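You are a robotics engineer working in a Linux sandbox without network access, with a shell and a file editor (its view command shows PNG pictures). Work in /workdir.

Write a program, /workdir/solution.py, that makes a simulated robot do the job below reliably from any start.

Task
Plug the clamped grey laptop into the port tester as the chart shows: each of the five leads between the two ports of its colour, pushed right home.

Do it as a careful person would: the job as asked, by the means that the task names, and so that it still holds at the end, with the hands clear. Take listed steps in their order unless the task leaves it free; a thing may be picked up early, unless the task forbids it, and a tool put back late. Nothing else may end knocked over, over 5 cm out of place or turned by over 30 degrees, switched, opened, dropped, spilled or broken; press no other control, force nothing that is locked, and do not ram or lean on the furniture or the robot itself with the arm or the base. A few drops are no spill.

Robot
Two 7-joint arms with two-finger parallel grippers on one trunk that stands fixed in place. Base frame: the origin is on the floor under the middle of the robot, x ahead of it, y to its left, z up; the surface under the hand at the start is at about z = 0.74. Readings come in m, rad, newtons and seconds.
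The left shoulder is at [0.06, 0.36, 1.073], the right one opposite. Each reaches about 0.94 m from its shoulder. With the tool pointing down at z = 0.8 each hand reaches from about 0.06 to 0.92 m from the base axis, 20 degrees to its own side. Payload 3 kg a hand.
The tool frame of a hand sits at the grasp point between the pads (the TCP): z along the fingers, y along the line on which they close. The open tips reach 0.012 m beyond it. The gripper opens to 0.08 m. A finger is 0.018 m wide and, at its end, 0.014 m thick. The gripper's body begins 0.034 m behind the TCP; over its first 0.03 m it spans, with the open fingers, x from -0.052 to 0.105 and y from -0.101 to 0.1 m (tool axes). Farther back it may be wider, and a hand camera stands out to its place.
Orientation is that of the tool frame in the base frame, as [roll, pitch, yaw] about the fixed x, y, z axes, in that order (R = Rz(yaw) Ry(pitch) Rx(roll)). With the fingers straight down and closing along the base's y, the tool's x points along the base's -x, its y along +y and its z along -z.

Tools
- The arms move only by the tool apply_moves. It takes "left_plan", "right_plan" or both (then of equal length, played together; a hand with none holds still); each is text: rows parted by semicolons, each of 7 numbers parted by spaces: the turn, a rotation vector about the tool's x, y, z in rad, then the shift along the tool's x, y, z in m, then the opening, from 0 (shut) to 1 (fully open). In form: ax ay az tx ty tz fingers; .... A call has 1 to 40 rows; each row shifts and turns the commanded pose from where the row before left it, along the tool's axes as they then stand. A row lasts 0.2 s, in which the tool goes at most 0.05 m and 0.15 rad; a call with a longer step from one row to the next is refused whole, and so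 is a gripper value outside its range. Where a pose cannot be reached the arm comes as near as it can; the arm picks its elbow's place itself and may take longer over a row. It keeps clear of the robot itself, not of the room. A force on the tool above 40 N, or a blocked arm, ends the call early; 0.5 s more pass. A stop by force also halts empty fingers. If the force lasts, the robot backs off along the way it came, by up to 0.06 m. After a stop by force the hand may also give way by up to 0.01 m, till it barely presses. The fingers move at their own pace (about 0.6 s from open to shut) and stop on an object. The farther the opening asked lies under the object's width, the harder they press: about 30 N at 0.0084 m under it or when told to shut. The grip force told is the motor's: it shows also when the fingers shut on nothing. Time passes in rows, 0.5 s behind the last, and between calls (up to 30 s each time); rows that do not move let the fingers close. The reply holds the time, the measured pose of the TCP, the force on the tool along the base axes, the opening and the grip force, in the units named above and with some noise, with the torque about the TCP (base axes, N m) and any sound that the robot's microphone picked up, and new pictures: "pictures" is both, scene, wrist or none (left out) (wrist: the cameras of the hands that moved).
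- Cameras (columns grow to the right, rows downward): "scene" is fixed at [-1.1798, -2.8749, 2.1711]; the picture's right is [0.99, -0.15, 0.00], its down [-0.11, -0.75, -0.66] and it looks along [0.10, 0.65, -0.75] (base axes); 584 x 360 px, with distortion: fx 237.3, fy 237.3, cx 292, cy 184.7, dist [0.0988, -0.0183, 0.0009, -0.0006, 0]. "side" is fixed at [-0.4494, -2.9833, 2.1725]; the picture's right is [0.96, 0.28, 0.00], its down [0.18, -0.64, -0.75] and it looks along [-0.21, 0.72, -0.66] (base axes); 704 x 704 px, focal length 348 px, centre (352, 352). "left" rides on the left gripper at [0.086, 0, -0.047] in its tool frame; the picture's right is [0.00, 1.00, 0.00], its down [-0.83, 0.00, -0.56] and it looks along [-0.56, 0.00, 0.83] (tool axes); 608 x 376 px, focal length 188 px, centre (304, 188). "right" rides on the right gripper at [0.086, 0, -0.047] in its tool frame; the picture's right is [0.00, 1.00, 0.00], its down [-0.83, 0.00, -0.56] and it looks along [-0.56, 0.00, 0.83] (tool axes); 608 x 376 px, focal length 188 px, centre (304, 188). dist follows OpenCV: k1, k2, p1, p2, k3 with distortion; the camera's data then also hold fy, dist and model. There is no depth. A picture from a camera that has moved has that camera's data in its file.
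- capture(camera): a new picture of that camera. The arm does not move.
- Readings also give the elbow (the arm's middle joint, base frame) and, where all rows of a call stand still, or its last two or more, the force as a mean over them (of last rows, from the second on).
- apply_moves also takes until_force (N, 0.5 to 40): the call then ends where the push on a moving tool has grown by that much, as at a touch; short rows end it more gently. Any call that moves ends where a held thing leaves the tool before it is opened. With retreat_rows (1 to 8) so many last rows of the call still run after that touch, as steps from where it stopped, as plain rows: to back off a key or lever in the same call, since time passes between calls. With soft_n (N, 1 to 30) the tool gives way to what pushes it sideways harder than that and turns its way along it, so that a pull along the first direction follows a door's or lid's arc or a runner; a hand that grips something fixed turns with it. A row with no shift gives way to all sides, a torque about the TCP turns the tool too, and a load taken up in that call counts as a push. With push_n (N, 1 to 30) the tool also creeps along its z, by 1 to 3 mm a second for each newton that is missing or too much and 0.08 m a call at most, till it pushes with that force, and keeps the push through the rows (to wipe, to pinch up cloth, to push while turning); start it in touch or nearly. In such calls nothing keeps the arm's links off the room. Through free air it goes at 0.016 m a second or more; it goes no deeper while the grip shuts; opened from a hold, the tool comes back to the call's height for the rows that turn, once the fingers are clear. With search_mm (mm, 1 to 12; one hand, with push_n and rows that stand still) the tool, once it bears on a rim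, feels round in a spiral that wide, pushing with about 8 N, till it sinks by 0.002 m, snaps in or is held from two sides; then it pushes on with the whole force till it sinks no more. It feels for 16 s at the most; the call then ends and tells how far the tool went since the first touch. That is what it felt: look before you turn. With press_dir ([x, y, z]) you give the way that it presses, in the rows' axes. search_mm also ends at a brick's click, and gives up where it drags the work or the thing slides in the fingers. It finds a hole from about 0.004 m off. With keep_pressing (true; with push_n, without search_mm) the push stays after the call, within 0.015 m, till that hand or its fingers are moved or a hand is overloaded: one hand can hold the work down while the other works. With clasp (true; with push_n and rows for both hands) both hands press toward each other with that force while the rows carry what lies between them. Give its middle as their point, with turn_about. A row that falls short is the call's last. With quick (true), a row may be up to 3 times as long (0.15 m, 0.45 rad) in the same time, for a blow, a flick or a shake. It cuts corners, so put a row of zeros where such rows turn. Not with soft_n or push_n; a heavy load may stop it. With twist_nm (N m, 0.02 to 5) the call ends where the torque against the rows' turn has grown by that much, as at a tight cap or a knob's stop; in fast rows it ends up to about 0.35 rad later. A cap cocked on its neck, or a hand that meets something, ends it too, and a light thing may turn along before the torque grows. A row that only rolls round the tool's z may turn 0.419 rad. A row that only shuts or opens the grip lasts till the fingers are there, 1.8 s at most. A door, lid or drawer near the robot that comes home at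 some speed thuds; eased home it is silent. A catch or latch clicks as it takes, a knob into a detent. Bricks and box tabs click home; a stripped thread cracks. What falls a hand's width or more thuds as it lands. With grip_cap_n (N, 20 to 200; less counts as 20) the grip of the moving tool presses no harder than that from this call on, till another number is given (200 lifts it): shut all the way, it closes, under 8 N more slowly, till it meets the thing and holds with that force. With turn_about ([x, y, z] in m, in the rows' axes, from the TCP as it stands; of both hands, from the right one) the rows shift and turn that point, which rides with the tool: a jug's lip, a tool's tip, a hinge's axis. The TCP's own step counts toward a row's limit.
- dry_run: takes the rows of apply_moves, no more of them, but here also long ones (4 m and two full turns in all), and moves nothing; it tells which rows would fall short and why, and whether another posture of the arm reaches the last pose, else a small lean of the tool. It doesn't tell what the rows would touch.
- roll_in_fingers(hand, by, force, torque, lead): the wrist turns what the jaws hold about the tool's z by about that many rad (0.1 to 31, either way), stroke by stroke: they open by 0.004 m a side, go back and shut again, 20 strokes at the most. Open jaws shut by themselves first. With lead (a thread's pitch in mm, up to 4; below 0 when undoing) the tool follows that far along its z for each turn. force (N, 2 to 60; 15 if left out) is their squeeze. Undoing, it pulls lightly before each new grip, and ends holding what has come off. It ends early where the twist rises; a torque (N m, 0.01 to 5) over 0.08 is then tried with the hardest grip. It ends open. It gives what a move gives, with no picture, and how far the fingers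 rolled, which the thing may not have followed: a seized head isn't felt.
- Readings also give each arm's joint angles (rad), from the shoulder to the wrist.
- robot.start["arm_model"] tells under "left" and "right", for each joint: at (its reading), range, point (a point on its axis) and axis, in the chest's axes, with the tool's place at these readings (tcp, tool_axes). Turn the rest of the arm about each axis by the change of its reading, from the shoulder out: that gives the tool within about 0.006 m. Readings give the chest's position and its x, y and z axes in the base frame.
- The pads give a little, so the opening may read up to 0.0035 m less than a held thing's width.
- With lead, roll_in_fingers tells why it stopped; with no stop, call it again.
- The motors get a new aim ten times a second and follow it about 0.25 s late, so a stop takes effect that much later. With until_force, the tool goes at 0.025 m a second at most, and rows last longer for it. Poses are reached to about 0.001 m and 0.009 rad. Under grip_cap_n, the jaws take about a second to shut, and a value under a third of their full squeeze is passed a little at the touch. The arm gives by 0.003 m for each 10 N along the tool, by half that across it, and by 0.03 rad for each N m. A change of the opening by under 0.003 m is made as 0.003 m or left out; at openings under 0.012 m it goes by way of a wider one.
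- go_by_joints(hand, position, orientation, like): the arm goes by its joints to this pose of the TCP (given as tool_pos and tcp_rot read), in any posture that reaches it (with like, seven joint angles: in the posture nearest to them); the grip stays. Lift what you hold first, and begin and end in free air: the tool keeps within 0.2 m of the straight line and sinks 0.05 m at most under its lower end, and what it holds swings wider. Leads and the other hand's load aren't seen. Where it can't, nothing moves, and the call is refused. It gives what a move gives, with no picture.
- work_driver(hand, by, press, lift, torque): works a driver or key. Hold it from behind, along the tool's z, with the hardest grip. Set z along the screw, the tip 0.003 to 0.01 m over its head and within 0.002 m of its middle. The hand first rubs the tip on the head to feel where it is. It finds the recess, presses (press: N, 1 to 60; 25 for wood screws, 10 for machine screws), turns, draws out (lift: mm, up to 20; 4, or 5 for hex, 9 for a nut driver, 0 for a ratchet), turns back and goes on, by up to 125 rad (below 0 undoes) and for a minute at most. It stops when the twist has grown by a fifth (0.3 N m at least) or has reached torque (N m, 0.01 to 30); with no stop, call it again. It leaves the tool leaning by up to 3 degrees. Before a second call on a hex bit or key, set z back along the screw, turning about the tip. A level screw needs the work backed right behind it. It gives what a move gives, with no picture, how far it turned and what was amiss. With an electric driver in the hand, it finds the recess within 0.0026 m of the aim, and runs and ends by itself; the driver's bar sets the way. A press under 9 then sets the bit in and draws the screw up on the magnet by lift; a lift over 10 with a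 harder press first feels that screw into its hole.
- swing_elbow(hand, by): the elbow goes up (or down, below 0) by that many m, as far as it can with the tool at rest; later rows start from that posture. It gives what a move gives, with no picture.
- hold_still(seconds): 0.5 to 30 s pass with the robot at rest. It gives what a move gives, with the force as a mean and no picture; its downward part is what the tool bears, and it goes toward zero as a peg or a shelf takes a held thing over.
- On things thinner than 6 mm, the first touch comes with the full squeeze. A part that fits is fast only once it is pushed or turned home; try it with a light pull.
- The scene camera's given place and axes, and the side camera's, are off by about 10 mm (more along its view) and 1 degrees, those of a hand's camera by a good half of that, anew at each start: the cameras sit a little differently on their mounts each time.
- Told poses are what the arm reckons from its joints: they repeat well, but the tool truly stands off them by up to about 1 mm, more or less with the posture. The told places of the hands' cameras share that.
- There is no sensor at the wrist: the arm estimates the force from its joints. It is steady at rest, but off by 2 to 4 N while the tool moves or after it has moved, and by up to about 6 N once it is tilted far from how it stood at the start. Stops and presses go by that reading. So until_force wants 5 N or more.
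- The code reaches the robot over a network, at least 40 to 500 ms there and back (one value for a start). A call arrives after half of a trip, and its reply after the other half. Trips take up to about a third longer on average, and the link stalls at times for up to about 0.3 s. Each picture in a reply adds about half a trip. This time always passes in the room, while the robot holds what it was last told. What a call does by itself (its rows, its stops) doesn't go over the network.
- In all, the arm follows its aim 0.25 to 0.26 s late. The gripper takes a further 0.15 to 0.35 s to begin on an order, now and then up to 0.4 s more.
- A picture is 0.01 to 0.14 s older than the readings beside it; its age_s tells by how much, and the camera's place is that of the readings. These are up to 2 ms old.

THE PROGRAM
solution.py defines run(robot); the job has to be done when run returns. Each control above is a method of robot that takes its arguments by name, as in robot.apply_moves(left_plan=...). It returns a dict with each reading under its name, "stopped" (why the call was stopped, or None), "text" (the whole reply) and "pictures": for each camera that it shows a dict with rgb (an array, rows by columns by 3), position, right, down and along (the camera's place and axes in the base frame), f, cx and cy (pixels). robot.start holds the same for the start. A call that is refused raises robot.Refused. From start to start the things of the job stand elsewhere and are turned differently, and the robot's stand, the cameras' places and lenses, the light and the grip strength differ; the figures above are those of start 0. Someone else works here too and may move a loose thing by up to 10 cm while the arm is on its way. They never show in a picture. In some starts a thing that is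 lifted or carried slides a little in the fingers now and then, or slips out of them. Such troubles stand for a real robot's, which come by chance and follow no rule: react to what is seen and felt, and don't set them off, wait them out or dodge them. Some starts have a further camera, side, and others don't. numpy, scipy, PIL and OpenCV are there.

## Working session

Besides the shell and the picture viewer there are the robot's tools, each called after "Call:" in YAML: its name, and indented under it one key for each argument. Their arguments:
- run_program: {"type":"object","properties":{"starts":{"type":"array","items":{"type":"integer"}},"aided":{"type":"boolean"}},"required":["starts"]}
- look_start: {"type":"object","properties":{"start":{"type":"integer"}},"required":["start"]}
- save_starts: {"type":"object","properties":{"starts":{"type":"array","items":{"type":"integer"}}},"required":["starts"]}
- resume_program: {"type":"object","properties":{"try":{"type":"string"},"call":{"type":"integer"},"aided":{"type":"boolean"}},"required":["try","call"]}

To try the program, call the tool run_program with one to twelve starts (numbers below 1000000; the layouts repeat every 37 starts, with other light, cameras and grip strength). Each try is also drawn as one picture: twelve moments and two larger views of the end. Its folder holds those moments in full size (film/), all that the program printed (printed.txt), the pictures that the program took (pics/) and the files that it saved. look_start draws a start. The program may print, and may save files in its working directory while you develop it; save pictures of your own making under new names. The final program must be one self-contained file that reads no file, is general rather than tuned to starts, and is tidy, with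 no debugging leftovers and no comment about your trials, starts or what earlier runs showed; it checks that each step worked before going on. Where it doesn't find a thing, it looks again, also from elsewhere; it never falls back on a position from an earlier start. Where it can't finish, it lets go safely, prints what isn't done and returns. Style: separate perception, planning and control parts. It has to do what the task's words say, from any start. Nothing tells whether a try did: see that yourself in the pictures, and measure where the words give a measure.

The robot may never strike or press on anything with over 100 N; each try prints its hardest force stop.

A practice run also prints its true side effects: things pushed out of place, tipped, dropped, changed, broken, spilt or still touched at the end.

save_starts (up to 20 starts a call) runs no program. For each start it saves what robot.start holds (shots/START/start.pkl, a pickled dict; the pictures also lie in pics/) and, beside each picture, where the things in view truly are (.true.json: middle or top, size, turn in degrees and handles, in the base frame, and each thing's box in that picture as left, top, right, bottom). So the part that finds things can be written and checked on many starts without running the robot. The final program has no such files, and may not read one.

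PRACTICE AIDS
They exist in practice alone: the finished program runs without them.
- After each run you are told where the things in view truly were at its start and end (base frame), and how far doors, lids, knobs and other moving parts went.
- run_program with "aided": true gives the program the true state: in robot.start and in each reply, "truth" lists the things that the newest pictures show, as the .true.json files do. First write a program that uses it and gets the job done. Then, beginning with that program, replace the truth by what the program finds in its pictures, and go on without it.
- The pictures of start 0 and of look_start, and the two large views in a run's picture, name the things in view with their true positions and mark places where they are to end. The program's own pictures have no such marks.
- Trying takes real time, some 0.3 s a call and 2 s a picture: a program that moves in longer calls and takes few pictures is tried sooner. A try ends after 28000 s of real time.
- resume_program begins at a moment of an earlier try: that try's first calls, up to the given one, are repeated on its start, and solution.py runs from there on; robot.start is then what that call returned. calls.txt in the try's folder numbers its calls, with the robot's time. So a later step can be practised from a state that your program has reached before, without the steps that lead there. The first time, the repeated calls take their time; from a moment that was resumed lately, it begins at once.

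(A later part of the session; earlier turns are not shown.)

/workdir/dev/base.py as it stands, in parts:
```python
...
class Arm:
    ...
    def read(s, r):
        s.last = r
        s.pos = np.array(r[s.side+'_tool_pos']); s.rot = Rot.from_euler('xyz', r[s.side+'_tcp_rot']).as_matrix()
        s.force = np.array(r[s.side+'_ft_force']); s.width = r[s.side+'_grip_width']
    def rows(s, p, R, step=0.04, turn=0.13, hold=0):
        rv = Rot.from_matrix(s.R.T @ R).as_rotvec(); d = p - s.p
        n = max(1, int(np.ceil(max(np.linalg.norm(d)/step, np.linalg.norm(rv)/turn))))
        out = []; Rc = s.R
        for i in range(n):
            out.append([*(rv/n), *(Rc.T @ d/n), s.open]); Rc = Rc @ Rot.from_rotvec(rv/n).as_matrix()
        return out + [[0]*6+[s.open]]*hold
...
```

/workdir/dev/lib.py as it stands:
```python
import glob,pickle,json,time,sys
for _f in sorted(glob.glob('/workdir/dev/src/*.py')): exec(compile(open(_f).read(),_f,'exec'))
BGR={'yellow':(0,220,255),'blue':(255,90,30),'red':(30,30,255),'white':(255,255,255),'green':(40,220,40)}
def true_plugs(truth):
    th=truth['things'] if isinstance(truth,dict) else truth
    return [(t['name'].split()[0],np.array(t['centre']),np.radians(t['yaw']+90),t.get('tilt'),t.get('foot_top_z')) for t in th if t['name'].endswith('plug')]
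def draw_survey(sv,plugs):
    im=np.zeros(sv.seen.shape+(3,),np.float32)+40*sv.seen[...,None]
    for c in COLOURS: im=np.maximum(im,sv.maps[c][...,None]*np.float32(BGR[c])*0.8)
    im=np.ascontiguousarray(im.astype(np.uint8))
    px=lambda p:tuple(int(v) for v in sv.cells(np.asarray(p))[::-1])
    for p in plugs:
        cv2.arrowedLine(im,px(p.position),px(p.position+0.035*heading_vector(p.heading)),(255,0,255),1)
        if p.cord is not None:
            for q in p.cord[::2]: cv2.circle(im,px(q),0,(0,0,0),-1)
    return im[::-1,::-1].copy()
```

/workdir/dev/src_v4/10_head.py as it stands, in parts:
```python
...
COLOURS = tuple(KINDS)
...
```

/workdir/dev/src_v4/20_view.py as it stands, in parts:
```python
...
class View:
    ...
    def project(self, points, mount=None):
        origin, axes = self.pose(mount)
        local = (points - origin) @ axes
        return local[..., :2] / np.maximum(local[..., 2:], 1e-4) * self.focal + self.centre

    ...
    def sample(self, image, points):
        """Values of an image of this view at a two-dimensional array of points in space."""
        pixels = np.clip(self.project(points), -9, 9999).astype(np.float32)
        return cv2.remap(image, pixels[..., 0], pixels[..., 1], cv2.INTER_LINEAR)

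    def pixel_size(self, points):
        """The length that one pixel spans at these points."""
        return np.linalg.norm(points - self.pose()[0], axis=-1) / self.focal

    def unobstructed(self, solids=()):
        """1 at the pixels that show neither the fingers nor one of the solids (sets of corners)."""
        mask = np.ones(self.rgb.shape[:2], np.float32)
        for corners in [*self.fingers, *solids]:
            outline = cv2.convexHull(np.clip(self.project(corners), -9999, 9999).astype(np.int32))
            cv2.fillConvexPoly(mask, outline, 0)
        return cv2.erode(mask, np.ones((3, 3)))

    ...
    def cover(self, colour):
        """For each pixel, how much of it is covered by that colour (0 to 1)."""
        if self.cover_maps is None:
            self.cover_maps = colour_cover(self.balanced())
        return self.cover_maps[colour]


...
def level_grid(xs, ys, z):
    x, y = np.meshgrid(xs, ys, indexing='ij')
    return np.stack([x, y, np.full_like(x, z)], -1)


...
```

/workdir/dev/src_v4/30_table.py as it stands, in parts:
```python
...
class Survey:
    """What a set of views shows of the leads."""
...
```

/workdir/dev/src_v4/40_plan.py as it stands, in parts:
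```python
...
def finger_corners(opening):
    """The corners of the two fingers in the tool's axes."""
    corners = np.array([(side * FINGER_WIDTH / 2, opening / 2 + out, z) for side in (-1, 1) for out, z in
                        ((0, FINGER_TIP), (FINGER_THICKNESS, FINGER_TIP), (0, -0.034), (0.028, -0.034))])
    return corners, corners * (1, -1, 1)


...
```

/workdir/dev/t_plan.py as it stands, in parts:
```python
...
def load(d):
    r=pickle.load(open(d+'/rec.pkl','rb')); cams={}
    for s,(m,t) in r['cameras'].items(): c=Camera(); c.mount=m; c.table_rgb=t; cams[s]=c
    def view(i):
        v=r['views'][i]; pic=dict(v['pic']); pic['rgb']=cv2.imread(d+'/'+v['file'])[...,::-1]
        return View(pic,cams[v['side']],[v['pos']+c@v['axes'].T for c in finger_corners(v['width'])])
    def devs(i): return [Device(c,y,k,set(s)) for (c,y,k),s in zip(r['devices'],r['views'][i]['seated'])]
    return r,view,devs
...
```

```bash
cd /workdir; python3 dev/brief.py -b runs/025_start0 runs/025_start1 runs/025_start16 | cut -c1-220
```

```text
== runs/025_start0
 1 v14 n10 inse yel T r [-.099 .07] h-81 y-72 t0 c1.1 q0.95 g11.2 <inspect True True v16 {v17 hand 2 -8 p0 ext1}> sear! OK
 2 v22 n9 inse yel L l [-.052 .072] h15 y15 t.3 c0.4 q0.96 g11.2(p1) <inspect True True v24 {v25 hand 1 -10 p0 ext0}> sear! OK
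 3 v30 n8 park blu L l [-.094 -.094] h96 y-84 t.3 c3.6 q0.66 FAIL
 5 v36 n8 inse blu L l [-.153 -.11] h45 y45 t0 c0.1 q0.97 g14.2 <inspect True True v38 {v39 hand 0 -6 p0 ext0}> sear! OK
 6 v44 n7 inse blu T r [-.05 -.089] h-3 y-39 t.3 c2.6 q0.95 g14.2 <inspect True True v46 {v47 hand 7 -10 p-1 ext1}> sear! OK <STOP travel at 49 N> <restored right [0.3 0.5 0.1 1.9 0 1 0.4] False stopped (right passed its
 7 v52 n6 inse whi T r [-.231 -.164] h78 y78 t0 c2.4 <STOP travel at 58 N> <hover not reached stop 3 (right passed its limit> FAIL <STOP travel at 50 N> <restored right [0.3 0.5 0.1 1.9 0 1 0.3] False stopped (right pass
 8 v54 n6 inse whi L r [-.269 -.154] h81 y81 t.3 c3.3 <STOP travel at 51 N> <hover not reached stop 2 (right passed its limit> FAIL <STOP travel at 51 N> <restored right [0.3 0.5 0 1.9 0 1.1 0.4] False stopped (right pas
 9 v56 n6 park whi T r [-.231 -.164] h78 y78 t0 c3.9 <STOP travel at 50 N> <HEARD pop> <hover not reached stop 2 (right passed its limit> FAIL POP <port red 0.004785> <port white 0> <port green 0.0002506> <port yellow 0.
13 v66 n7 drag yel T l [-.036 -.116] h-3 y-29 t.3 c5.5 H4 g0.0(p14) FAIL
17 v75 n7 drag yel T l [-.023 -.119] h3 y-11 t15 c8.0 g0.0 FAIL
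21 v84 n7 drag yel T r [-.142 -.071] h157 y144 t0 c10.5 g0.0 FAIL
25 v93 n7 drag yel T l [-.023 -.12] h0 y-8 t.3 c11.3 g0.0 FAIL
29 v102 n7 drag yel T l [-.026 .152] h45 y24 t15 c11.5 g0.0 FAIL
33 v111 n7 drag yel T l [-.023 .155] h43 y41 t0 c11.8 g0.0 FAIL
37 v120 n7 drag yel T l [-.049 .138] h40 y38 t0 c11.8 H5 g0.0 FAIL
41 v129 n7 drag yel T l [-.147 -.057] h155 y-37 t.3 c10.7 H4 g0.0(p12) FAIL
45 v138 n7 drag yel T l [-.066 .125] h37 y47 t.3 c12.1 H4 g0.0 FAIL
49 v147 n7 drag yel T l [-.024 -.112] h-9 y-35 t.3 c10.1 H5 g0.0(p14) FAIL
53 v156 n7 drag yel T r [-.12 -.067] h-57 y114 t0 c12.5 H12 H12 H12 FAIL
57 v164 n7 drag yel T l [-.026 -.107] h-3 y-32 t.3 c13.8 H4 g0.0(p11) FAIL
61 v173 n7 drag yel T l [-.106 .108] h23 y26 t15 c15.5 H4 g0.0 FAIL
65 v182 n7 drag yel T l [-.027 -.104] h0 y-32 t.3 c15.5 H4 g0.0(p12) FAIL
69 v191 n7 drag yel T l [-.109 .108] h23 y-164 t0 c17.1 H4 g2.9 <SNAG 4 [0.8 4.9 3.1]> laid2.9 FAIL
73 v200 n7 drag yel T l [-.072 .128] h36 y36 t0 c17.6 H4 g0.0 FAIL
77 v209 n7 drag yel T l [-.084 .12] h31 y-147 t0 c17.3 H5 g0.0 FAIL
85 v228 n7 inse whi L l [-.25 -.102] h60 y53 t0 c16.4 q0.91 g16.2 <inspect True True v230 {v231 hand -0 -8 p0 ext0}> sear! OK
86 v236 n6 inse whi T r [-.221 -.155] h-63 y-63 t0 c1.8 q0.95 g16.2 <inspect True True v238 {v239 hand -1 -8 p0 ext1}> sear! OK
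90 v250 n4 drag yel T l [-.158 .004] h-70 y-134 t0 c19.2 H4 g3.0 <SNAG 5 [4.3 6.5 2.9]> laid3.0 FAIL
106 v286 n5 inse red T r [-.172 -.078] h36 y58 t0 c15.8 q0.87 g21.3 <inspect True True v288 {v289 hand 9 -9 p0 ext0}> sear! OK
110 v301 n4 inse red L l [-.221 -.085] h57 y57 t0 c0.1 q0.97 g20.2 <inspect True True v303 {v304 hand -0 -9 p0 ext0}> sear! OK
114 v315 n3 inse gre L l [-.227 .121] h-108 y-108 t0 c13.6 q0.96 g9.1 <inspect True True v317 {v318 hand 4 -9 p0 ext0}> sear! OK
116 v327 n2 inse gre T r [-.282 .131] h-81 y-54 t0 c0.7 q0.95 g9.1 <inspect True True v329 {v330 hand 6 -9 p0 ext1}> sear! OK
120 v341 n1 drag yel T l [-.143 -.008] h-60 y-68 t0 c13.9 g3.0 <HEARD pop> <SNAG 8 [6.6 3.7 3.2]> laid3.0 FAIL POP <port yellow 0.03392> <port yellow 0.07158>
124 v352 n1 drag yel L r [-.167 .078] h77 y115 t0 c12.4 g2.9 <SNAG 7 [6.5 -0.4 0.5]> laid2.9 FAIL
129 v364 n2 inse yel L l [-.167 .198] h21 y21 t0 c0.3 q0.91 g11.2(p-6) <inspect True True v366 {v367 hand -1 -6 p-6 ext4}> sear(p-7 @-3,-0,2) regr(p-6 @-3,-0,2) firm! OK
133 v380 n1 drag yel T l [-.026 -.101] h-27 y-49 t.3 c15.9 g3.0(p13) <SNAG 8 [4.8 -2.9 0.2]> laid3.0 FAIL
134 v383 n1 inse yel T l [-.021 .275] h-69 y-69 t.3 c3.0 q0.00 FAIL
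139 v395 n1 inse yel T l [-.285 -.028] h-132 y-132 t.3 c3.5 q0.86 g10.2(p1) <inspect True True v397 {v398 hand 1 -10 p1 ext2}> sear! OK
== runs/025_start1
 1 v14 n10 inse yel T l [-.116 -.002] h-60 y-60 t0 c0.3 q0.93 g10.9 <inspect True True v16 {v17 hand 2 -8 p0 ext0}> sear! OK
 2 v22 n9 inse yel L l [-.082 .016] h-45 y-36 t15 c0.5 q0.95 g10.9 <inspect True True v24 {v25 hand -0 -9 p0 ext0}> sear! OK
 3 v30 n8 inse blu L r [-.104 -.073] h60 y105 t0 c2.4 q0.96 H8 H7 g14.1 <inspect True True v32 {v33 hand 7 -7 p0 ext1}> <SNAG 11 [0.9 -3.8 -0.8]> c14.1(p1) laid14.1 FAIL
 8 v46 n7 inse red L l [-.158 .134] h-120 y-120 t0 c3.3 q0.91 g19.9 <inspect True True v48 {v49 hand 1 -7 p0 ext0}> sear! OK
12 v60 n6 inse red T l [-.187 .055] h-81 y-99 t.3 c2.1 q0.88 g19.9(p1) <inspect True True v62 {v63 hand 9 -9 p1 ext1}> sear! OK
14 v70 n6 inse whi L l [-.165 .003] h60 y45 t0 c4.0 q0.91 g16.0(p-3) <inspect True True v72 {v73 hand -1 -8 p-3 ext2}> sear! OK
18 v84 n4 drag whi T l [-.191 .032] h26 y45 t0 c5.7 g2.5 <SNAG 4 [3.6 0.7 -1.3]> laid2.5 FAIL
23 v96 n5 inse whi T r [-.206 -.095] h36 y36 t0 c0.1 q0.91 g16.0 <inspect True True v98 {v99 hand 2 -8 p1 ext1}> sear! OK
24 v104 n4 inse blu T l [-.056 -.091] h6 y-30 t.3 c4.9 q0.93 g14.1 <inspect True True v106 {v107 hand 7 -9 p0 ext0}> sear! OK <STOP travel at 49 N> <restored left [0.5 0.2 0.1 2.3 0.1 0.8 0.5] False stopped (left passed 
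25 v112 n3 inse blu L r [-.119 -.038] h99 y99 t0 c6.6 <STOP travel at 70 N>
26 v114 n3 inse blu L r [-.118 -.037] h99 y99 t0 c5.6 <STOP travel at 46 N>
27 v116 n3 inse blu L r [-.118 -.037] h99 y99 t0 c5.8 <STOP travel at 49 N>
28 v118 n3 inse blu L r [-.118 -.037] h96 y96 t0 c6.0 <hover not reached None> FAIL
32 v126 n3 drag blu L r [-.166 .047] h123 y114 t0 c7.9 H4 g0.0(p-9) FAIL
36 v135 n3 inse blu L r [-.117 -.034] h99 y99 t0 c9.0 q0.82 H5 g13.0(p-5) TURN <inspect True True v139 {v140 hand -1 -4 p0 ext0}> sear! OK
37 v145 n2 inse gre L l [-.255 .108] h-99 y-99 t0 c0.1 q0.97 g9.0 <inspect True True v147 {v148 hand 3 -8 p2 ext1}> sear! OK
38 v153 n1 inse gre T l [-.293 .114] h-96 y-96 t.3 c0.4 q0.95 g8.8 <inspect True True v155 {v156 hand 7 -10 p0 ext0}> sear! OK
== runs/025_start16
 1 v14 n10 inse yel T l [-.086 .103] h-90 y-126 t0 c2.0 q0.91 g11.0 <inspect True True v16 {v17 hand 11 -9 p0 ext0}> sear! OK
 3 v25 n9 inse yel L l [-.122 .076] h12 y12 t0 c0.2 q0.94 g11.0 <inspect True True v27 {v28 hand -1 -9 p0 ext0}> sear! OK
 5 v36 n8 inse whi L l [-.151 -.046] h54 y54 t0 c2.0 q0.93 g16.1 <inspect True True v38 {v39 hand 2 -9 p1 ext0}> sear! OK
 7 v47 n7 inse whi T r [-.158 -.041] h24 y24 t0 c0.1 q0.91 g16.1 <inspect True True v49 {v50 hand -1 -8 p0 ext1}> sear! OK
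 8 v55 n6 inse blu L r [-.101 -.147] h108 y63 t.3 c4.0 q0.97 g14.2 <inspect True True v57 {v58 hand 4 -9 p0 ext0}> sear(p-1 @-2,-1,1) regr(p2 @-2,-0,0) <STOP shift at 42 N> firm! <HEARD pop> OK POP <port blue 0.5403> <po
13 v79 n6 inse blu T l [-.184 -.01] h-51 y-51 t0 c0.3 q0.96 g14.2(p-6) <inspect True True v81 {v82 hand 1 -6 p-6 ext5}> sear(p-4 @-5,-1,1) regr(p-2 @-5,-1,1) firm! OK
14 v89 n5 inse whi T l [-.075 -.081] h6 y15 t.3 c4.7 q0.65 FAIL
19 v102 n5 inse whi T r [-.108 -.118] h-18 y-18 t0 c1.7 q0.79 g15.8 <inspect True True v104 {v105 hand -2 -14 p0 ext0}> sear! OK
20 v110 n4 inse red L l [-.244 .03] h-123 y-145 t0 c2.4 q0.91 g20.2(p-3) <inspect True True v112 {v113 hand 2 -8 p-2 ext2}> sear! OK
24 v124 n1 inse red T l [-.232 .216] h-156 y-156 t.3 c0.9 q0.92 g19.9 <inspect True True v126 {v127 hand 2 -11 p3 ext3}> sear! OK
33 v150 n2 inse gre T r [-.282 .014] h-60 y-51 t0 c1.0 q0.96 g9.1(p1) <inspect True True v152 {v153 hand 2 -9 p1 ext0}> sear! OK
34 v158 n1 inse gre L r [-.256 .063] h60 y60 t0 c0.2 q0.98 g8.9 <inspect True True v160 {v161 hand 2 -10 p2 ext2}> sear! OK
```

```bash
cd /workdir; cat dev/mont.py; python3 dev/mont.py runs/025_start0 4 0.66 v44 v45 v46 v47 v48 v49 v50 v51; cp view/a.png view/b0.png; python3 dev/mont.py runs/025_start1 4 0.66 v104 v105 v106 v107 v108 v109 v110 v111; cp view/a.png view/b1.png; python3 dev/mont.py runs/025_start2 4 0.66 v81 v82 v83 v84 v91 v92 v93 v96; python3 -c "
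import cv2,numpy as np
cv2.imwrite('view/a.png',np.vstack([cv2.imread('view/'+n+'.png') for n in ('b0','b1','a')]))"
```

```text
import sys,cv2,numpy as np
# usage: mont.py dir cols scale file...
d=sys.argv[1]; cols=int(sys.argv[2]); s=float(sys.argv[3]); ims=[]
for f in sys.argv[4:]:
    name=f
    if f[0]=='v' and f[1:].isdigit(): f='v%03d.png'%int(f[1:])
    if f[0]=='m' and f[1:].isdigit(): f='map%02d.png'%int(f[1:])
    im=cv2.imread(d+'/'+f)
    if f[0]=='v': im=im[::-1,::-1].copy(); im=np.clip(im*1.4,0,255).astype(np.uint8)
    im=cv2.resize(im,None,fx=s,fy=s,interpolation=cv2.INTER_CUBIC if s>1 else cv2.INTER_AREA)
    cv2.putText(im,name,(5,im.shape[0]-8),0,0.6,(255,255,0),2); ims.append(im)
h=max(i.shape[0] for i in ims); w=max(i.shape[1] for i in ims); rows=-(-len(ims)//cols)
out=np.zeros((rows*h,cols*w,3),np.uint8)
for k,i in enumerate(ims): out[k//cols*h:k//cols*h+i.shape[0],k%cols*w:k%cols*w+i.shape[1]]=i
cv2.imwrite('/workdir/view/a.png',out)
```

View /workdir/view/a.png

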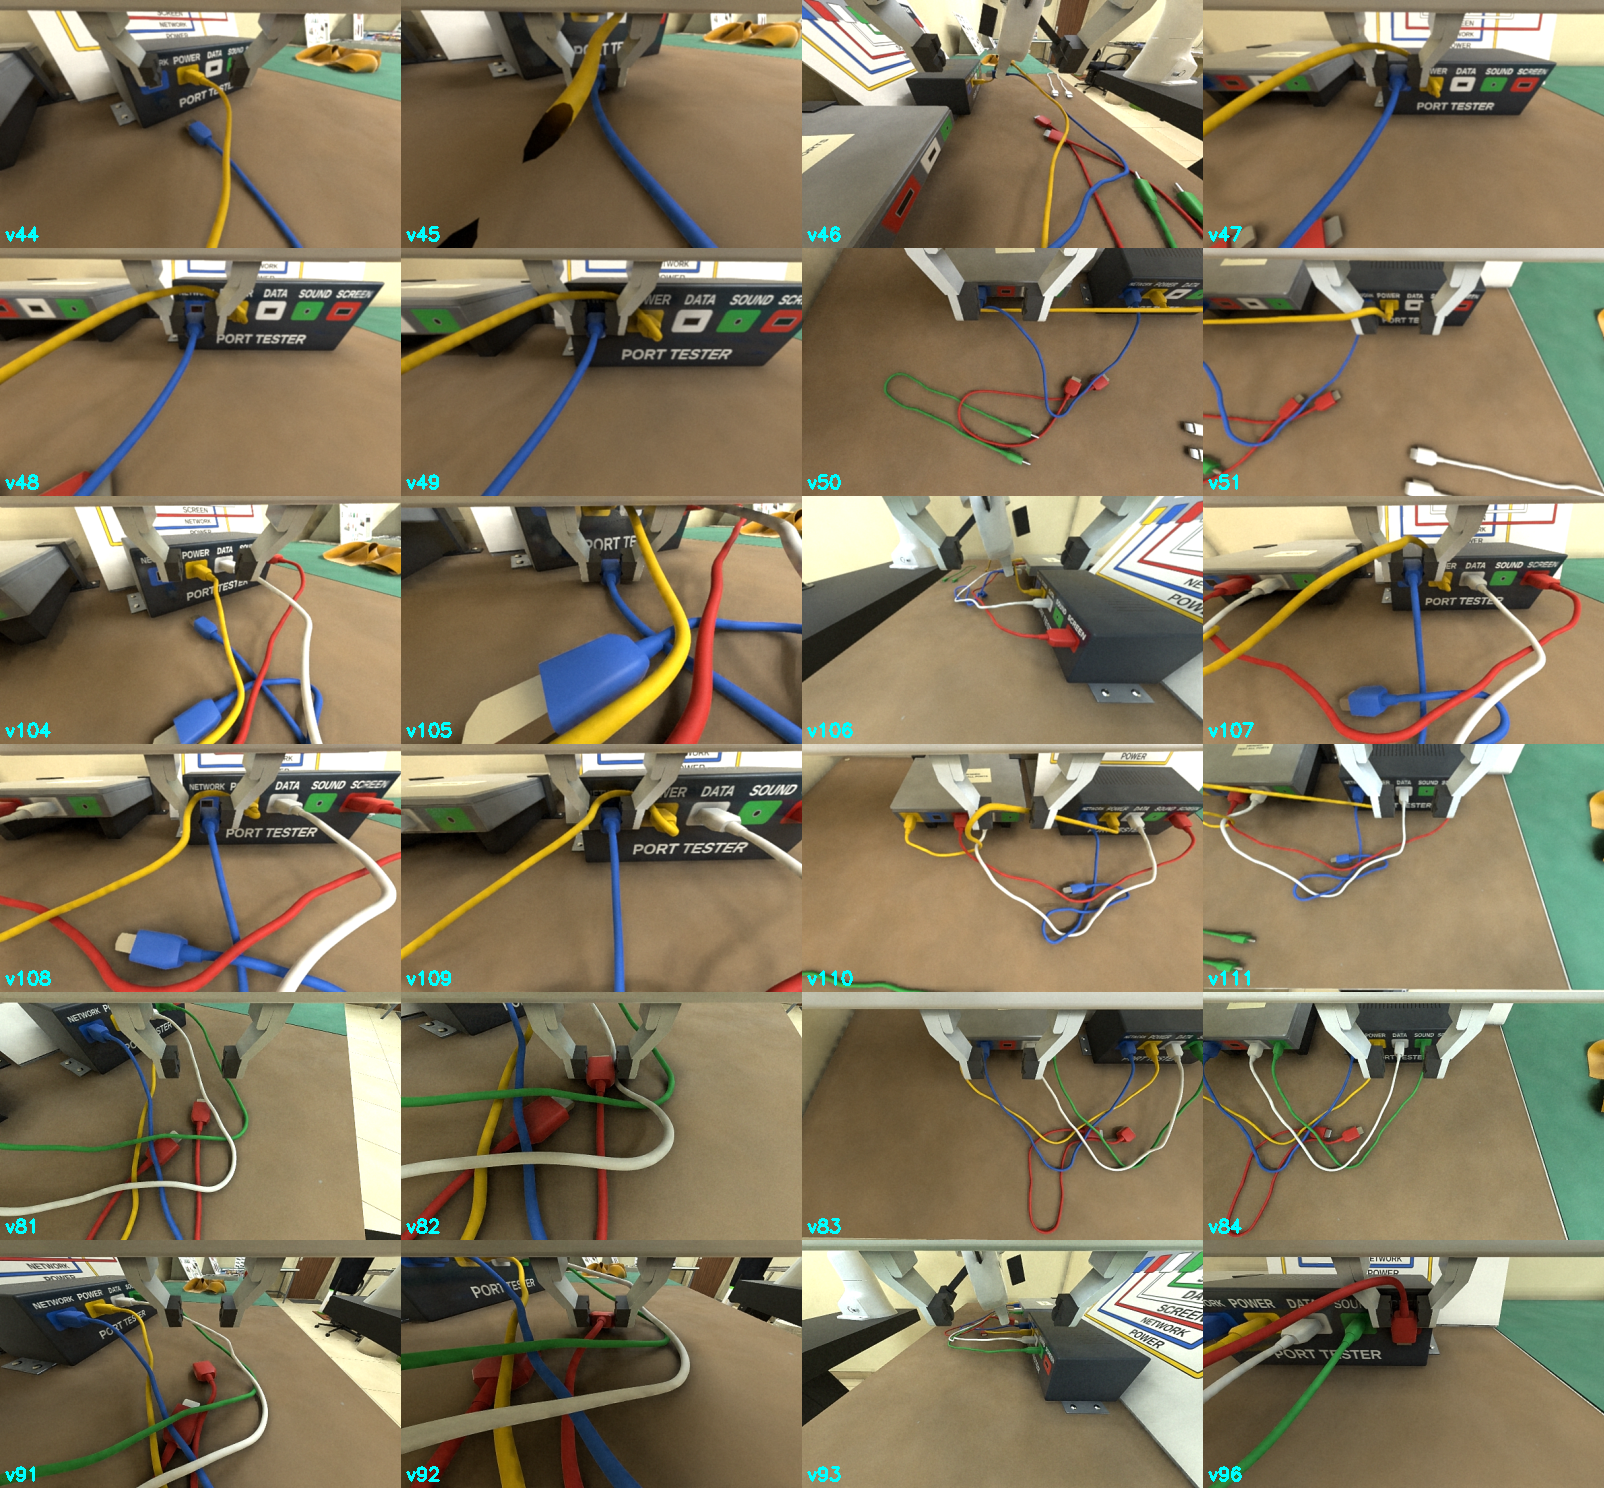

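```bash
cd /workdir; ls -l --time-style=full-iso runs/025_start*/log.txt runs/025_start*/v000.png | awk '{print $7,$9}' | cut -c1-8,19-; cat > dev/t_hull.py <<'E'
exec(open('/workdir/dev/t_plan.py').read().split("if __name__")[0])
def hull(sv, step=0.002):
    xs=np.arange(sv.corner[0], sv.grid[-1,-1,0], step); ys=np.arange(sv.corner[1], sv.grid[-1,-1,1], step)
    heights=np.arange(0.0025,0.086,0.003)
    imgs=[]
    for view,clear in zip(sv.views,sv.clear):
        cov=np.stack([cv2.dilate(view.cover(c),np.ones((2,2))) if 0 else view.cover(c) for c in COLOURS],-1)
        imgs.append((cov,clear))
    best=np.zeros((len(xs),len(ys),5),np.float32); H=np.zeros_like(best)
    for h in heights:
        g=level_grid(xs,ys,sv.level+h); num=0; den=0; cnt=0
        for view,(cov,clear) in zip(sv.views,imgs):
            px=np.clip(view.project(g),-9,9999).astype(np.float32)
            rm=lambda im: cv2.remap(im,px[...,0],px[...,1],cv2.INTER_LINEAR)
            c=np.stack([rm(np.ascontiguousarray(cov[...,k])) for k in range(5)],-1); ok=rm(clear)>0.9
            other=np.clip(c.sum(-1,keepdims=True)-c,0,1)
            w=(ok*(0.001/view.pixel_size(g))**2)[...,None].astype(np.float32)
            num=num+w*(1-0.8*other)/(np.maximum(c,0.15*other)+0.05); den=den+w*(1-0.8*other); cnt=cnt+ok
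        S=(den/(num+1e-9)-0.05)*((cnt>=3)|(h<0.004))[...,None]*(1-2*h)
        H=np.where(S>best,h,H); best=np.maximum(best,S)
    return best,H
if __name__=='__main__':
    out=[]
    for a in sys.argv[1:]:
        d,idx=a.split(':'); idx=[int(i) for i in idx.split(',')]
        r,view,devs=load('runs/'+d); sv=Survey([view(j) for i in idx for j in (i,i+1)],devs(idx[0]))
        t=time.time(); B,H=hull(sv); print(time.time()-t)
        im=np.zeros(B.shape[:2]+(3,),np.float32)+30
        for k,c in enumerate(COLOURS): im=np.maximum(im,np.clip(B[...,k:k+1]*1.3,0,1)*np.float32(BGR[c]))
        top=np.take_along_axis(H,B.argmax(-1)[...,None],-1)[...,0]
        hm=cv2.applyColorMap(np.uint8(np.clip(top/0.06,0,1)*255),cv2.COLORMAP_JET)*(B.max(-1)>0.25)[...,None]
        f=lambda x: cv2.resize(np.uint8(x)[::-1,::-1],(600,246),interpolation=cv2.INTER_LINEAR)
        out.append(np.hstack([f(draw_survey(sv,[])[::-1,::-1]),f(im),f(hm)]))
    cv2.imwrite('view/a.png',np.vstack(out))
E
python3 dev/t_hull.py 024_start12:107,109,111 024_start12:170,172,174 025_start2:83,85,87 025_start2:142,144,146 025_start0:58,60,62
```

```text
00:01:22 runs/025_start0/log.txt
22:47:29 runs/025_start0/v000.png
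23:19:56 runs/025_start1/log.txt
22:47:29 runs/025_start1/v000.png
23:19:01 runs/025_start16/log.txt
22:47:29 runs/025_start16/v000.png
00:43:33 runs/025_start2/log.txt
22:47:29 runs/025_start2/v000.png
23:05:43 runs/025_start22/log.txt
22:47:39 runs/025_start22/v000.png
23:12:13 runs/025_start6/log.txt
22:47:38 runs/025_start6/v000.png
1.6547057628631592
1.5941035747528076
1.5899357795715332
1.6078240871429443
1.6359138488769531
```

View /workdir/view/a.png

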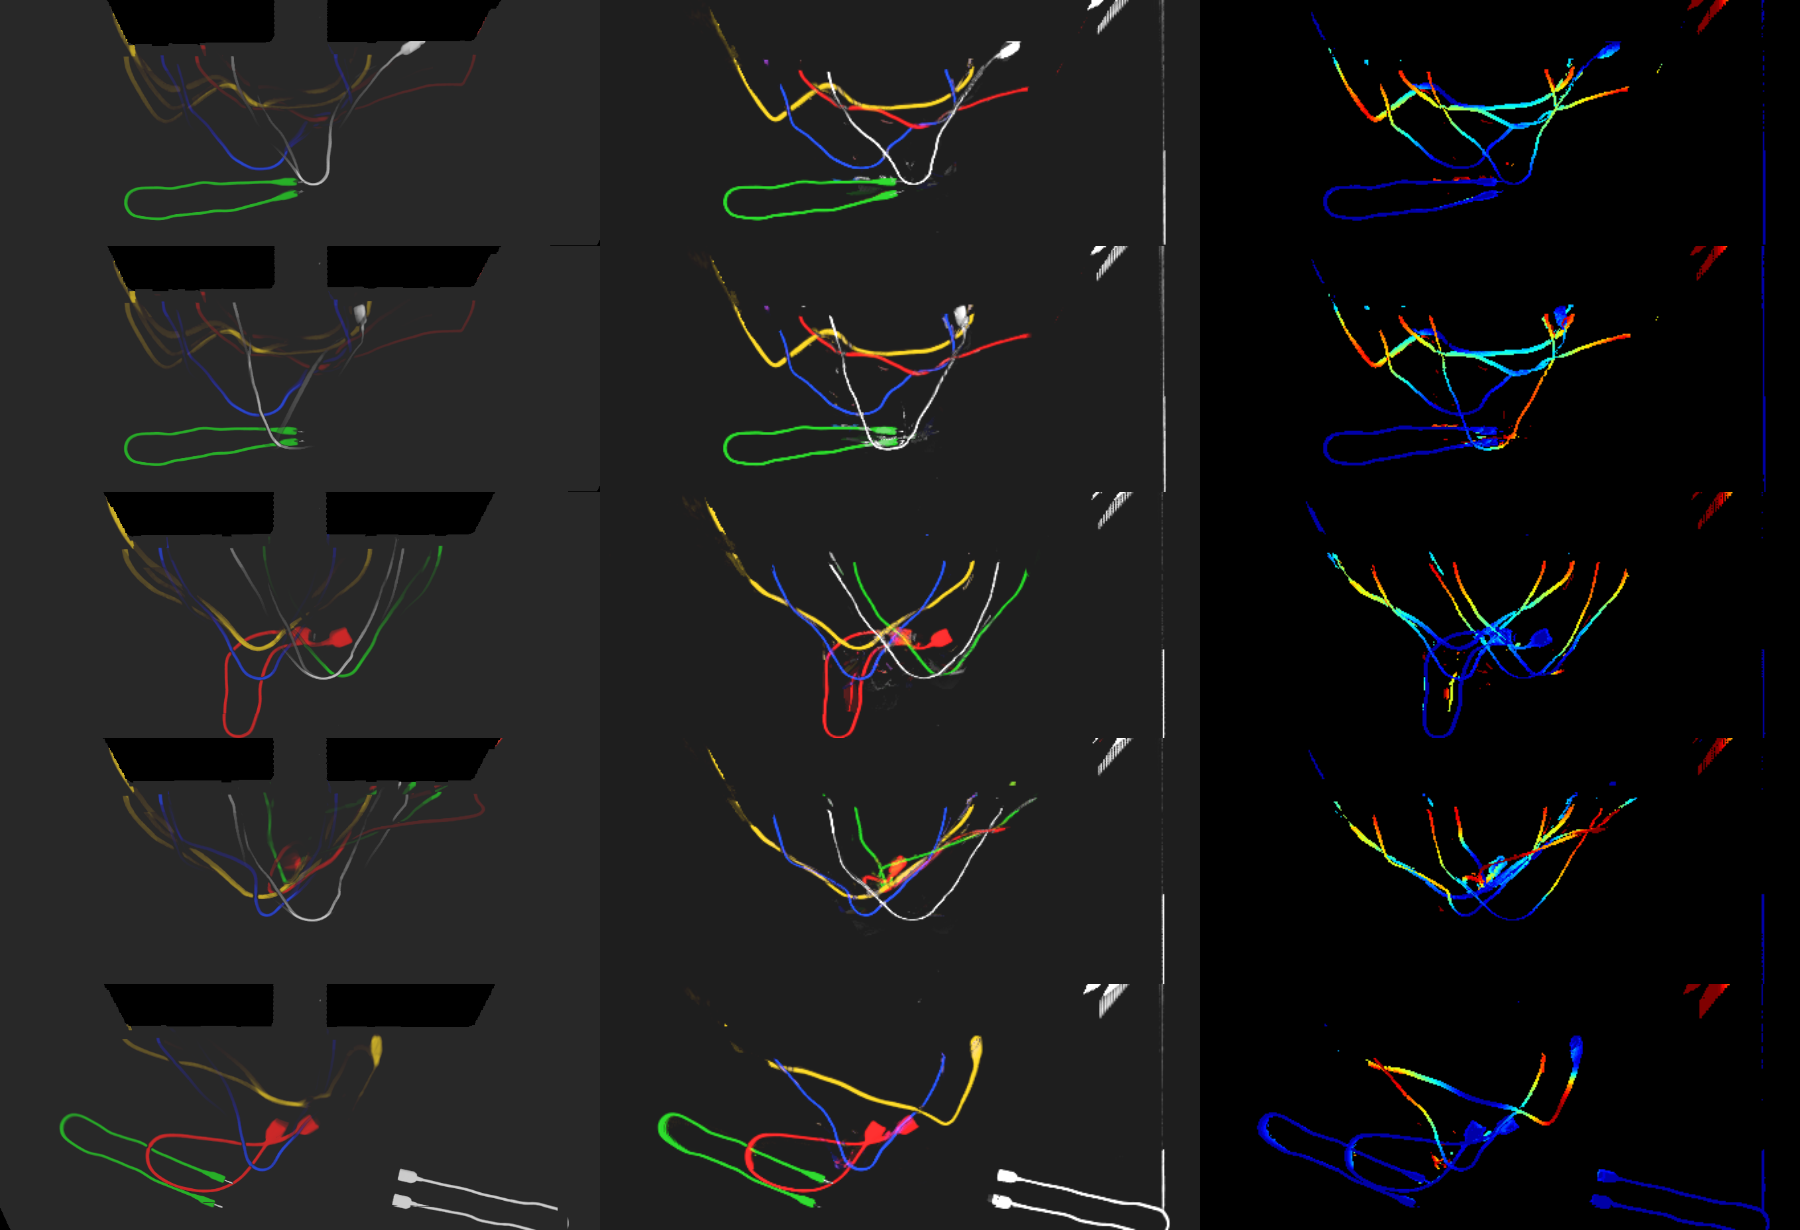

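```bash
cd /workdir; python3 dev/t_hull.py 025_start2:83,85 025_start2:85,87 025_start2:83,87 024_start12:170,172 024_start12:172,174 024_start12:170,172,174,176
```

```text
1.0154774188995361
1.0431933403015137
1.0074851512908936
0.996532678604126
0.9724128246307373
1.8738932609558105
```

View /workdir/view/a.png

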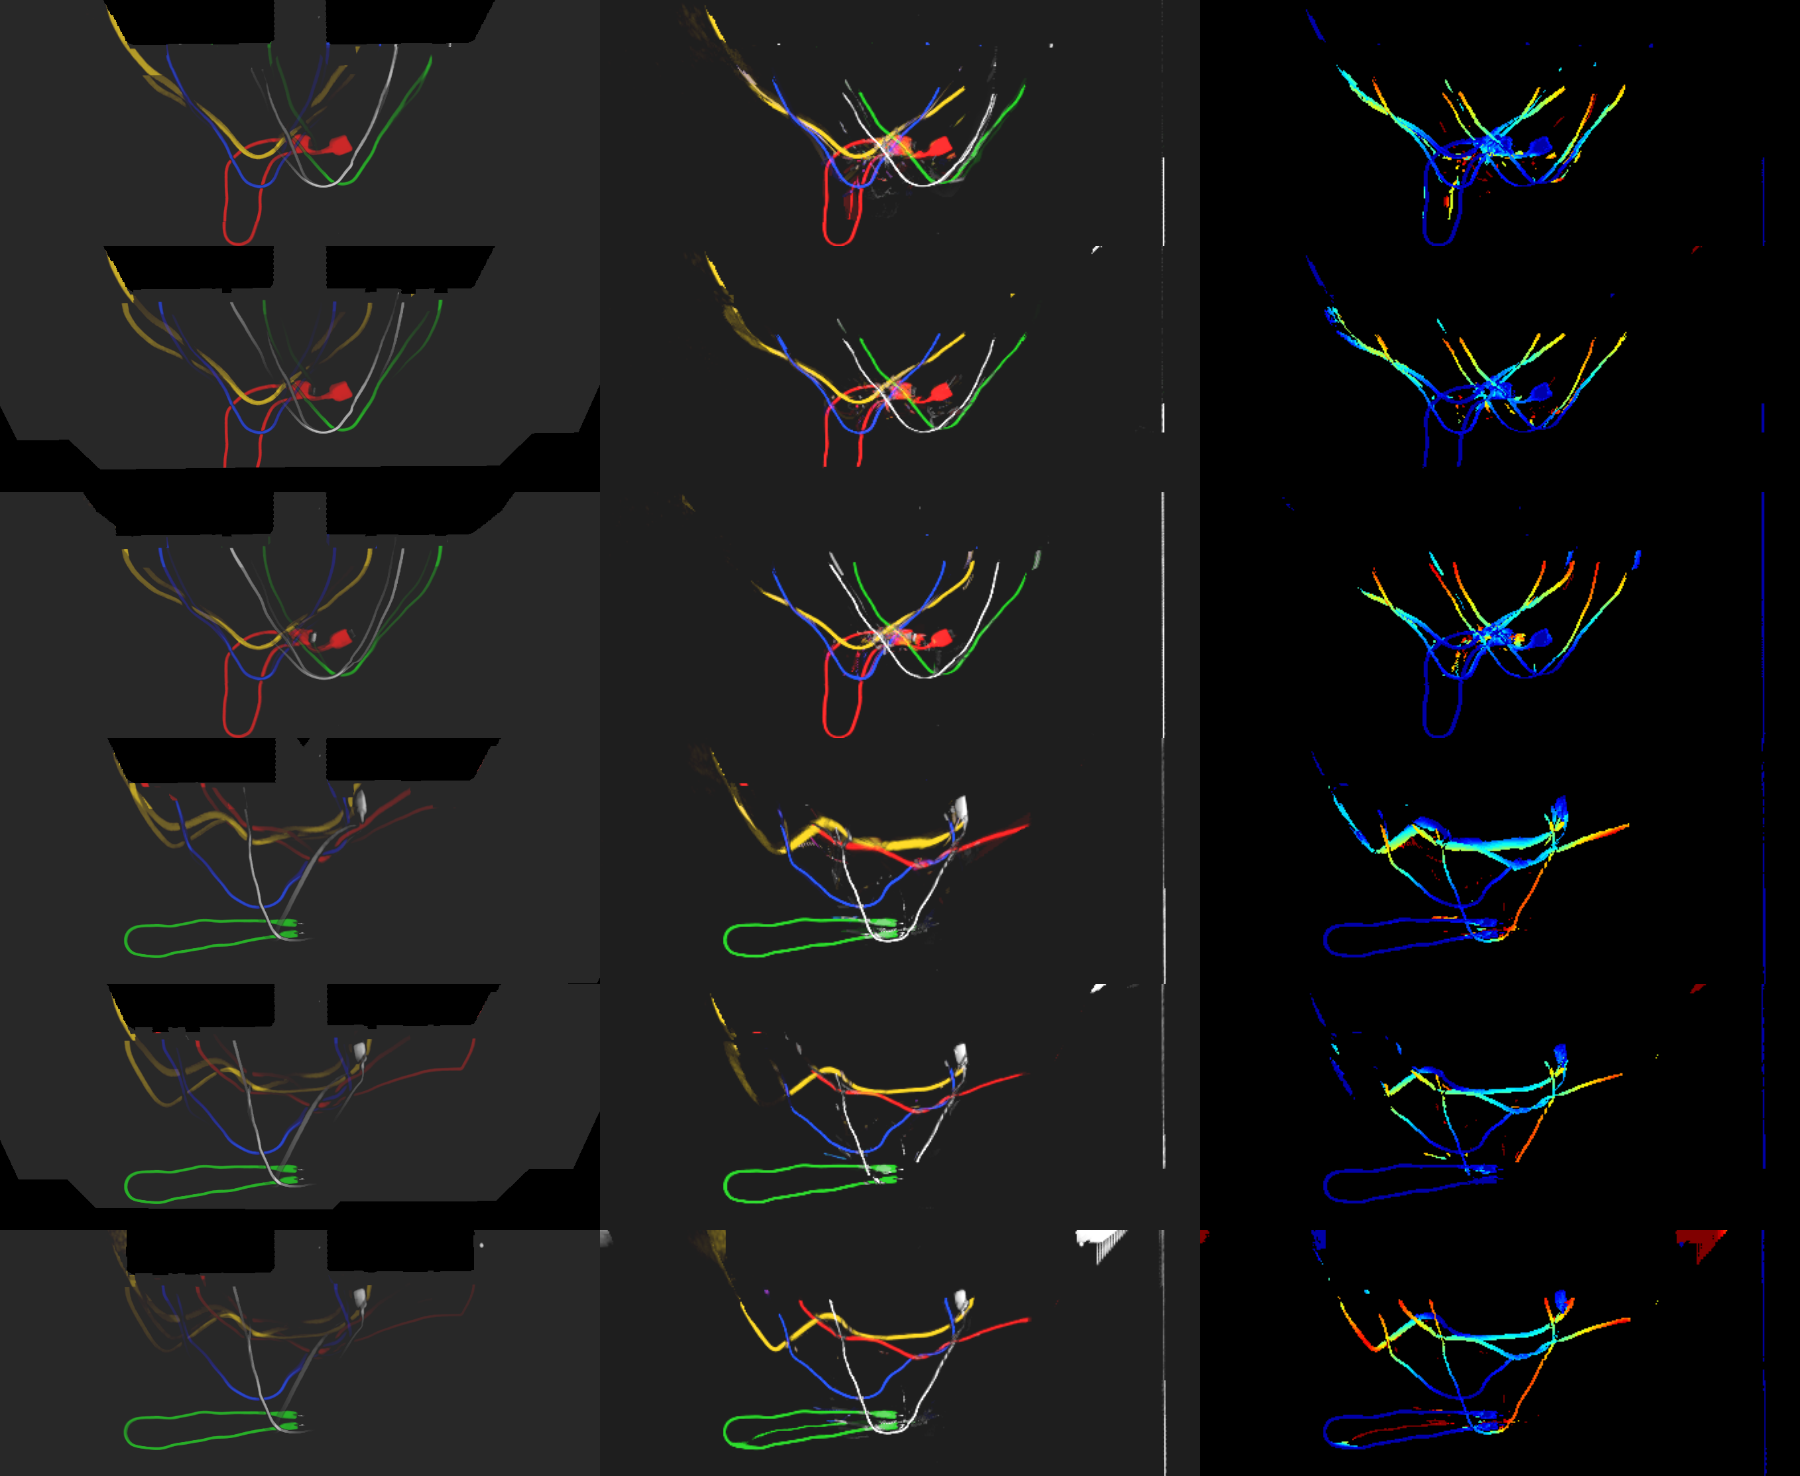

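```bash
cd /workdir; cat > dev/t_side.py <<'E'
exec(open('/workdir/dev/t_plan.py').read().split("if __name__")[0])
def side_samples(pattern):
    out=[]
    for d in sorted(glob.glob(pattern)):
        r,view,devs=load(d)
        for i,v in enumerate(r['views']):
            if 'holder' in v:
                h=v['holder']; c=h['colour']
                tr=v['truth'] if not (i+1<len(r['views']) and r['views'][i+1]['caller']=='_true') else r['views'][i+1]['truth']
                P=[p for p in true_plugs(tr) if p[0]==c]
                if not P: continue
                p=min(P,key=lambda p:np.linalg.norm(p[1]-h['pos']))
                if np.linalg.norm(p[1]-h['pos'])<0.03: out.append((d,i,view(i),h,p[1],p[3]-90))
    return out
if __name__=='__main__':
    S=side_samples('runs/025_*'); print(len(S)); rows=[]
    for c in COLOURS:
        L=[s for s in S if s[3]['colour']==c]; L=sorted(L,key=lambda s:-abs(s[5]))[:2]+L[::2][:5]; row=[]
        for d,i,view,h,centre,pitch in L:
            g=np.stack(np.meshgrid(np.arange(-0.045,0.035,0.00033),[0],np.arange(0.025,-0.03,-0.00033),indexing='xy'),-1)[0].transpose(1,0,2)
            im=view.sample(view.rgb,h['pos']+g)[...,::-1]; cov=view.sample(view.cover(c),h['pos']+g)
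            solids=[h['pos']+k@h['axes'].T for k in finger_corners(h['width'])]
            cl=view.sample(view.unobstructed(solids),h['pos']+g)
            im=np.clip(im*1.4,0,255).astype(np.uint8); m=np.uint8(np.stack([cov*255,cov*255,np.maximum(cov*255,(1-cl)*120)],-1))
            im=np.vstack([im,m[40:140]]); cv2.putText(im,'p%d'%pitch,(3,15),0,0.6,(0,0,255),2); row.append(im)
        rows.append(np.hstack(row+[row[0]*0]*(7-len(row))))
    cv2.imwrite('view/a.png',np.vstack(rows))
E
python3 dev/t_side.py
```

```text
71
```

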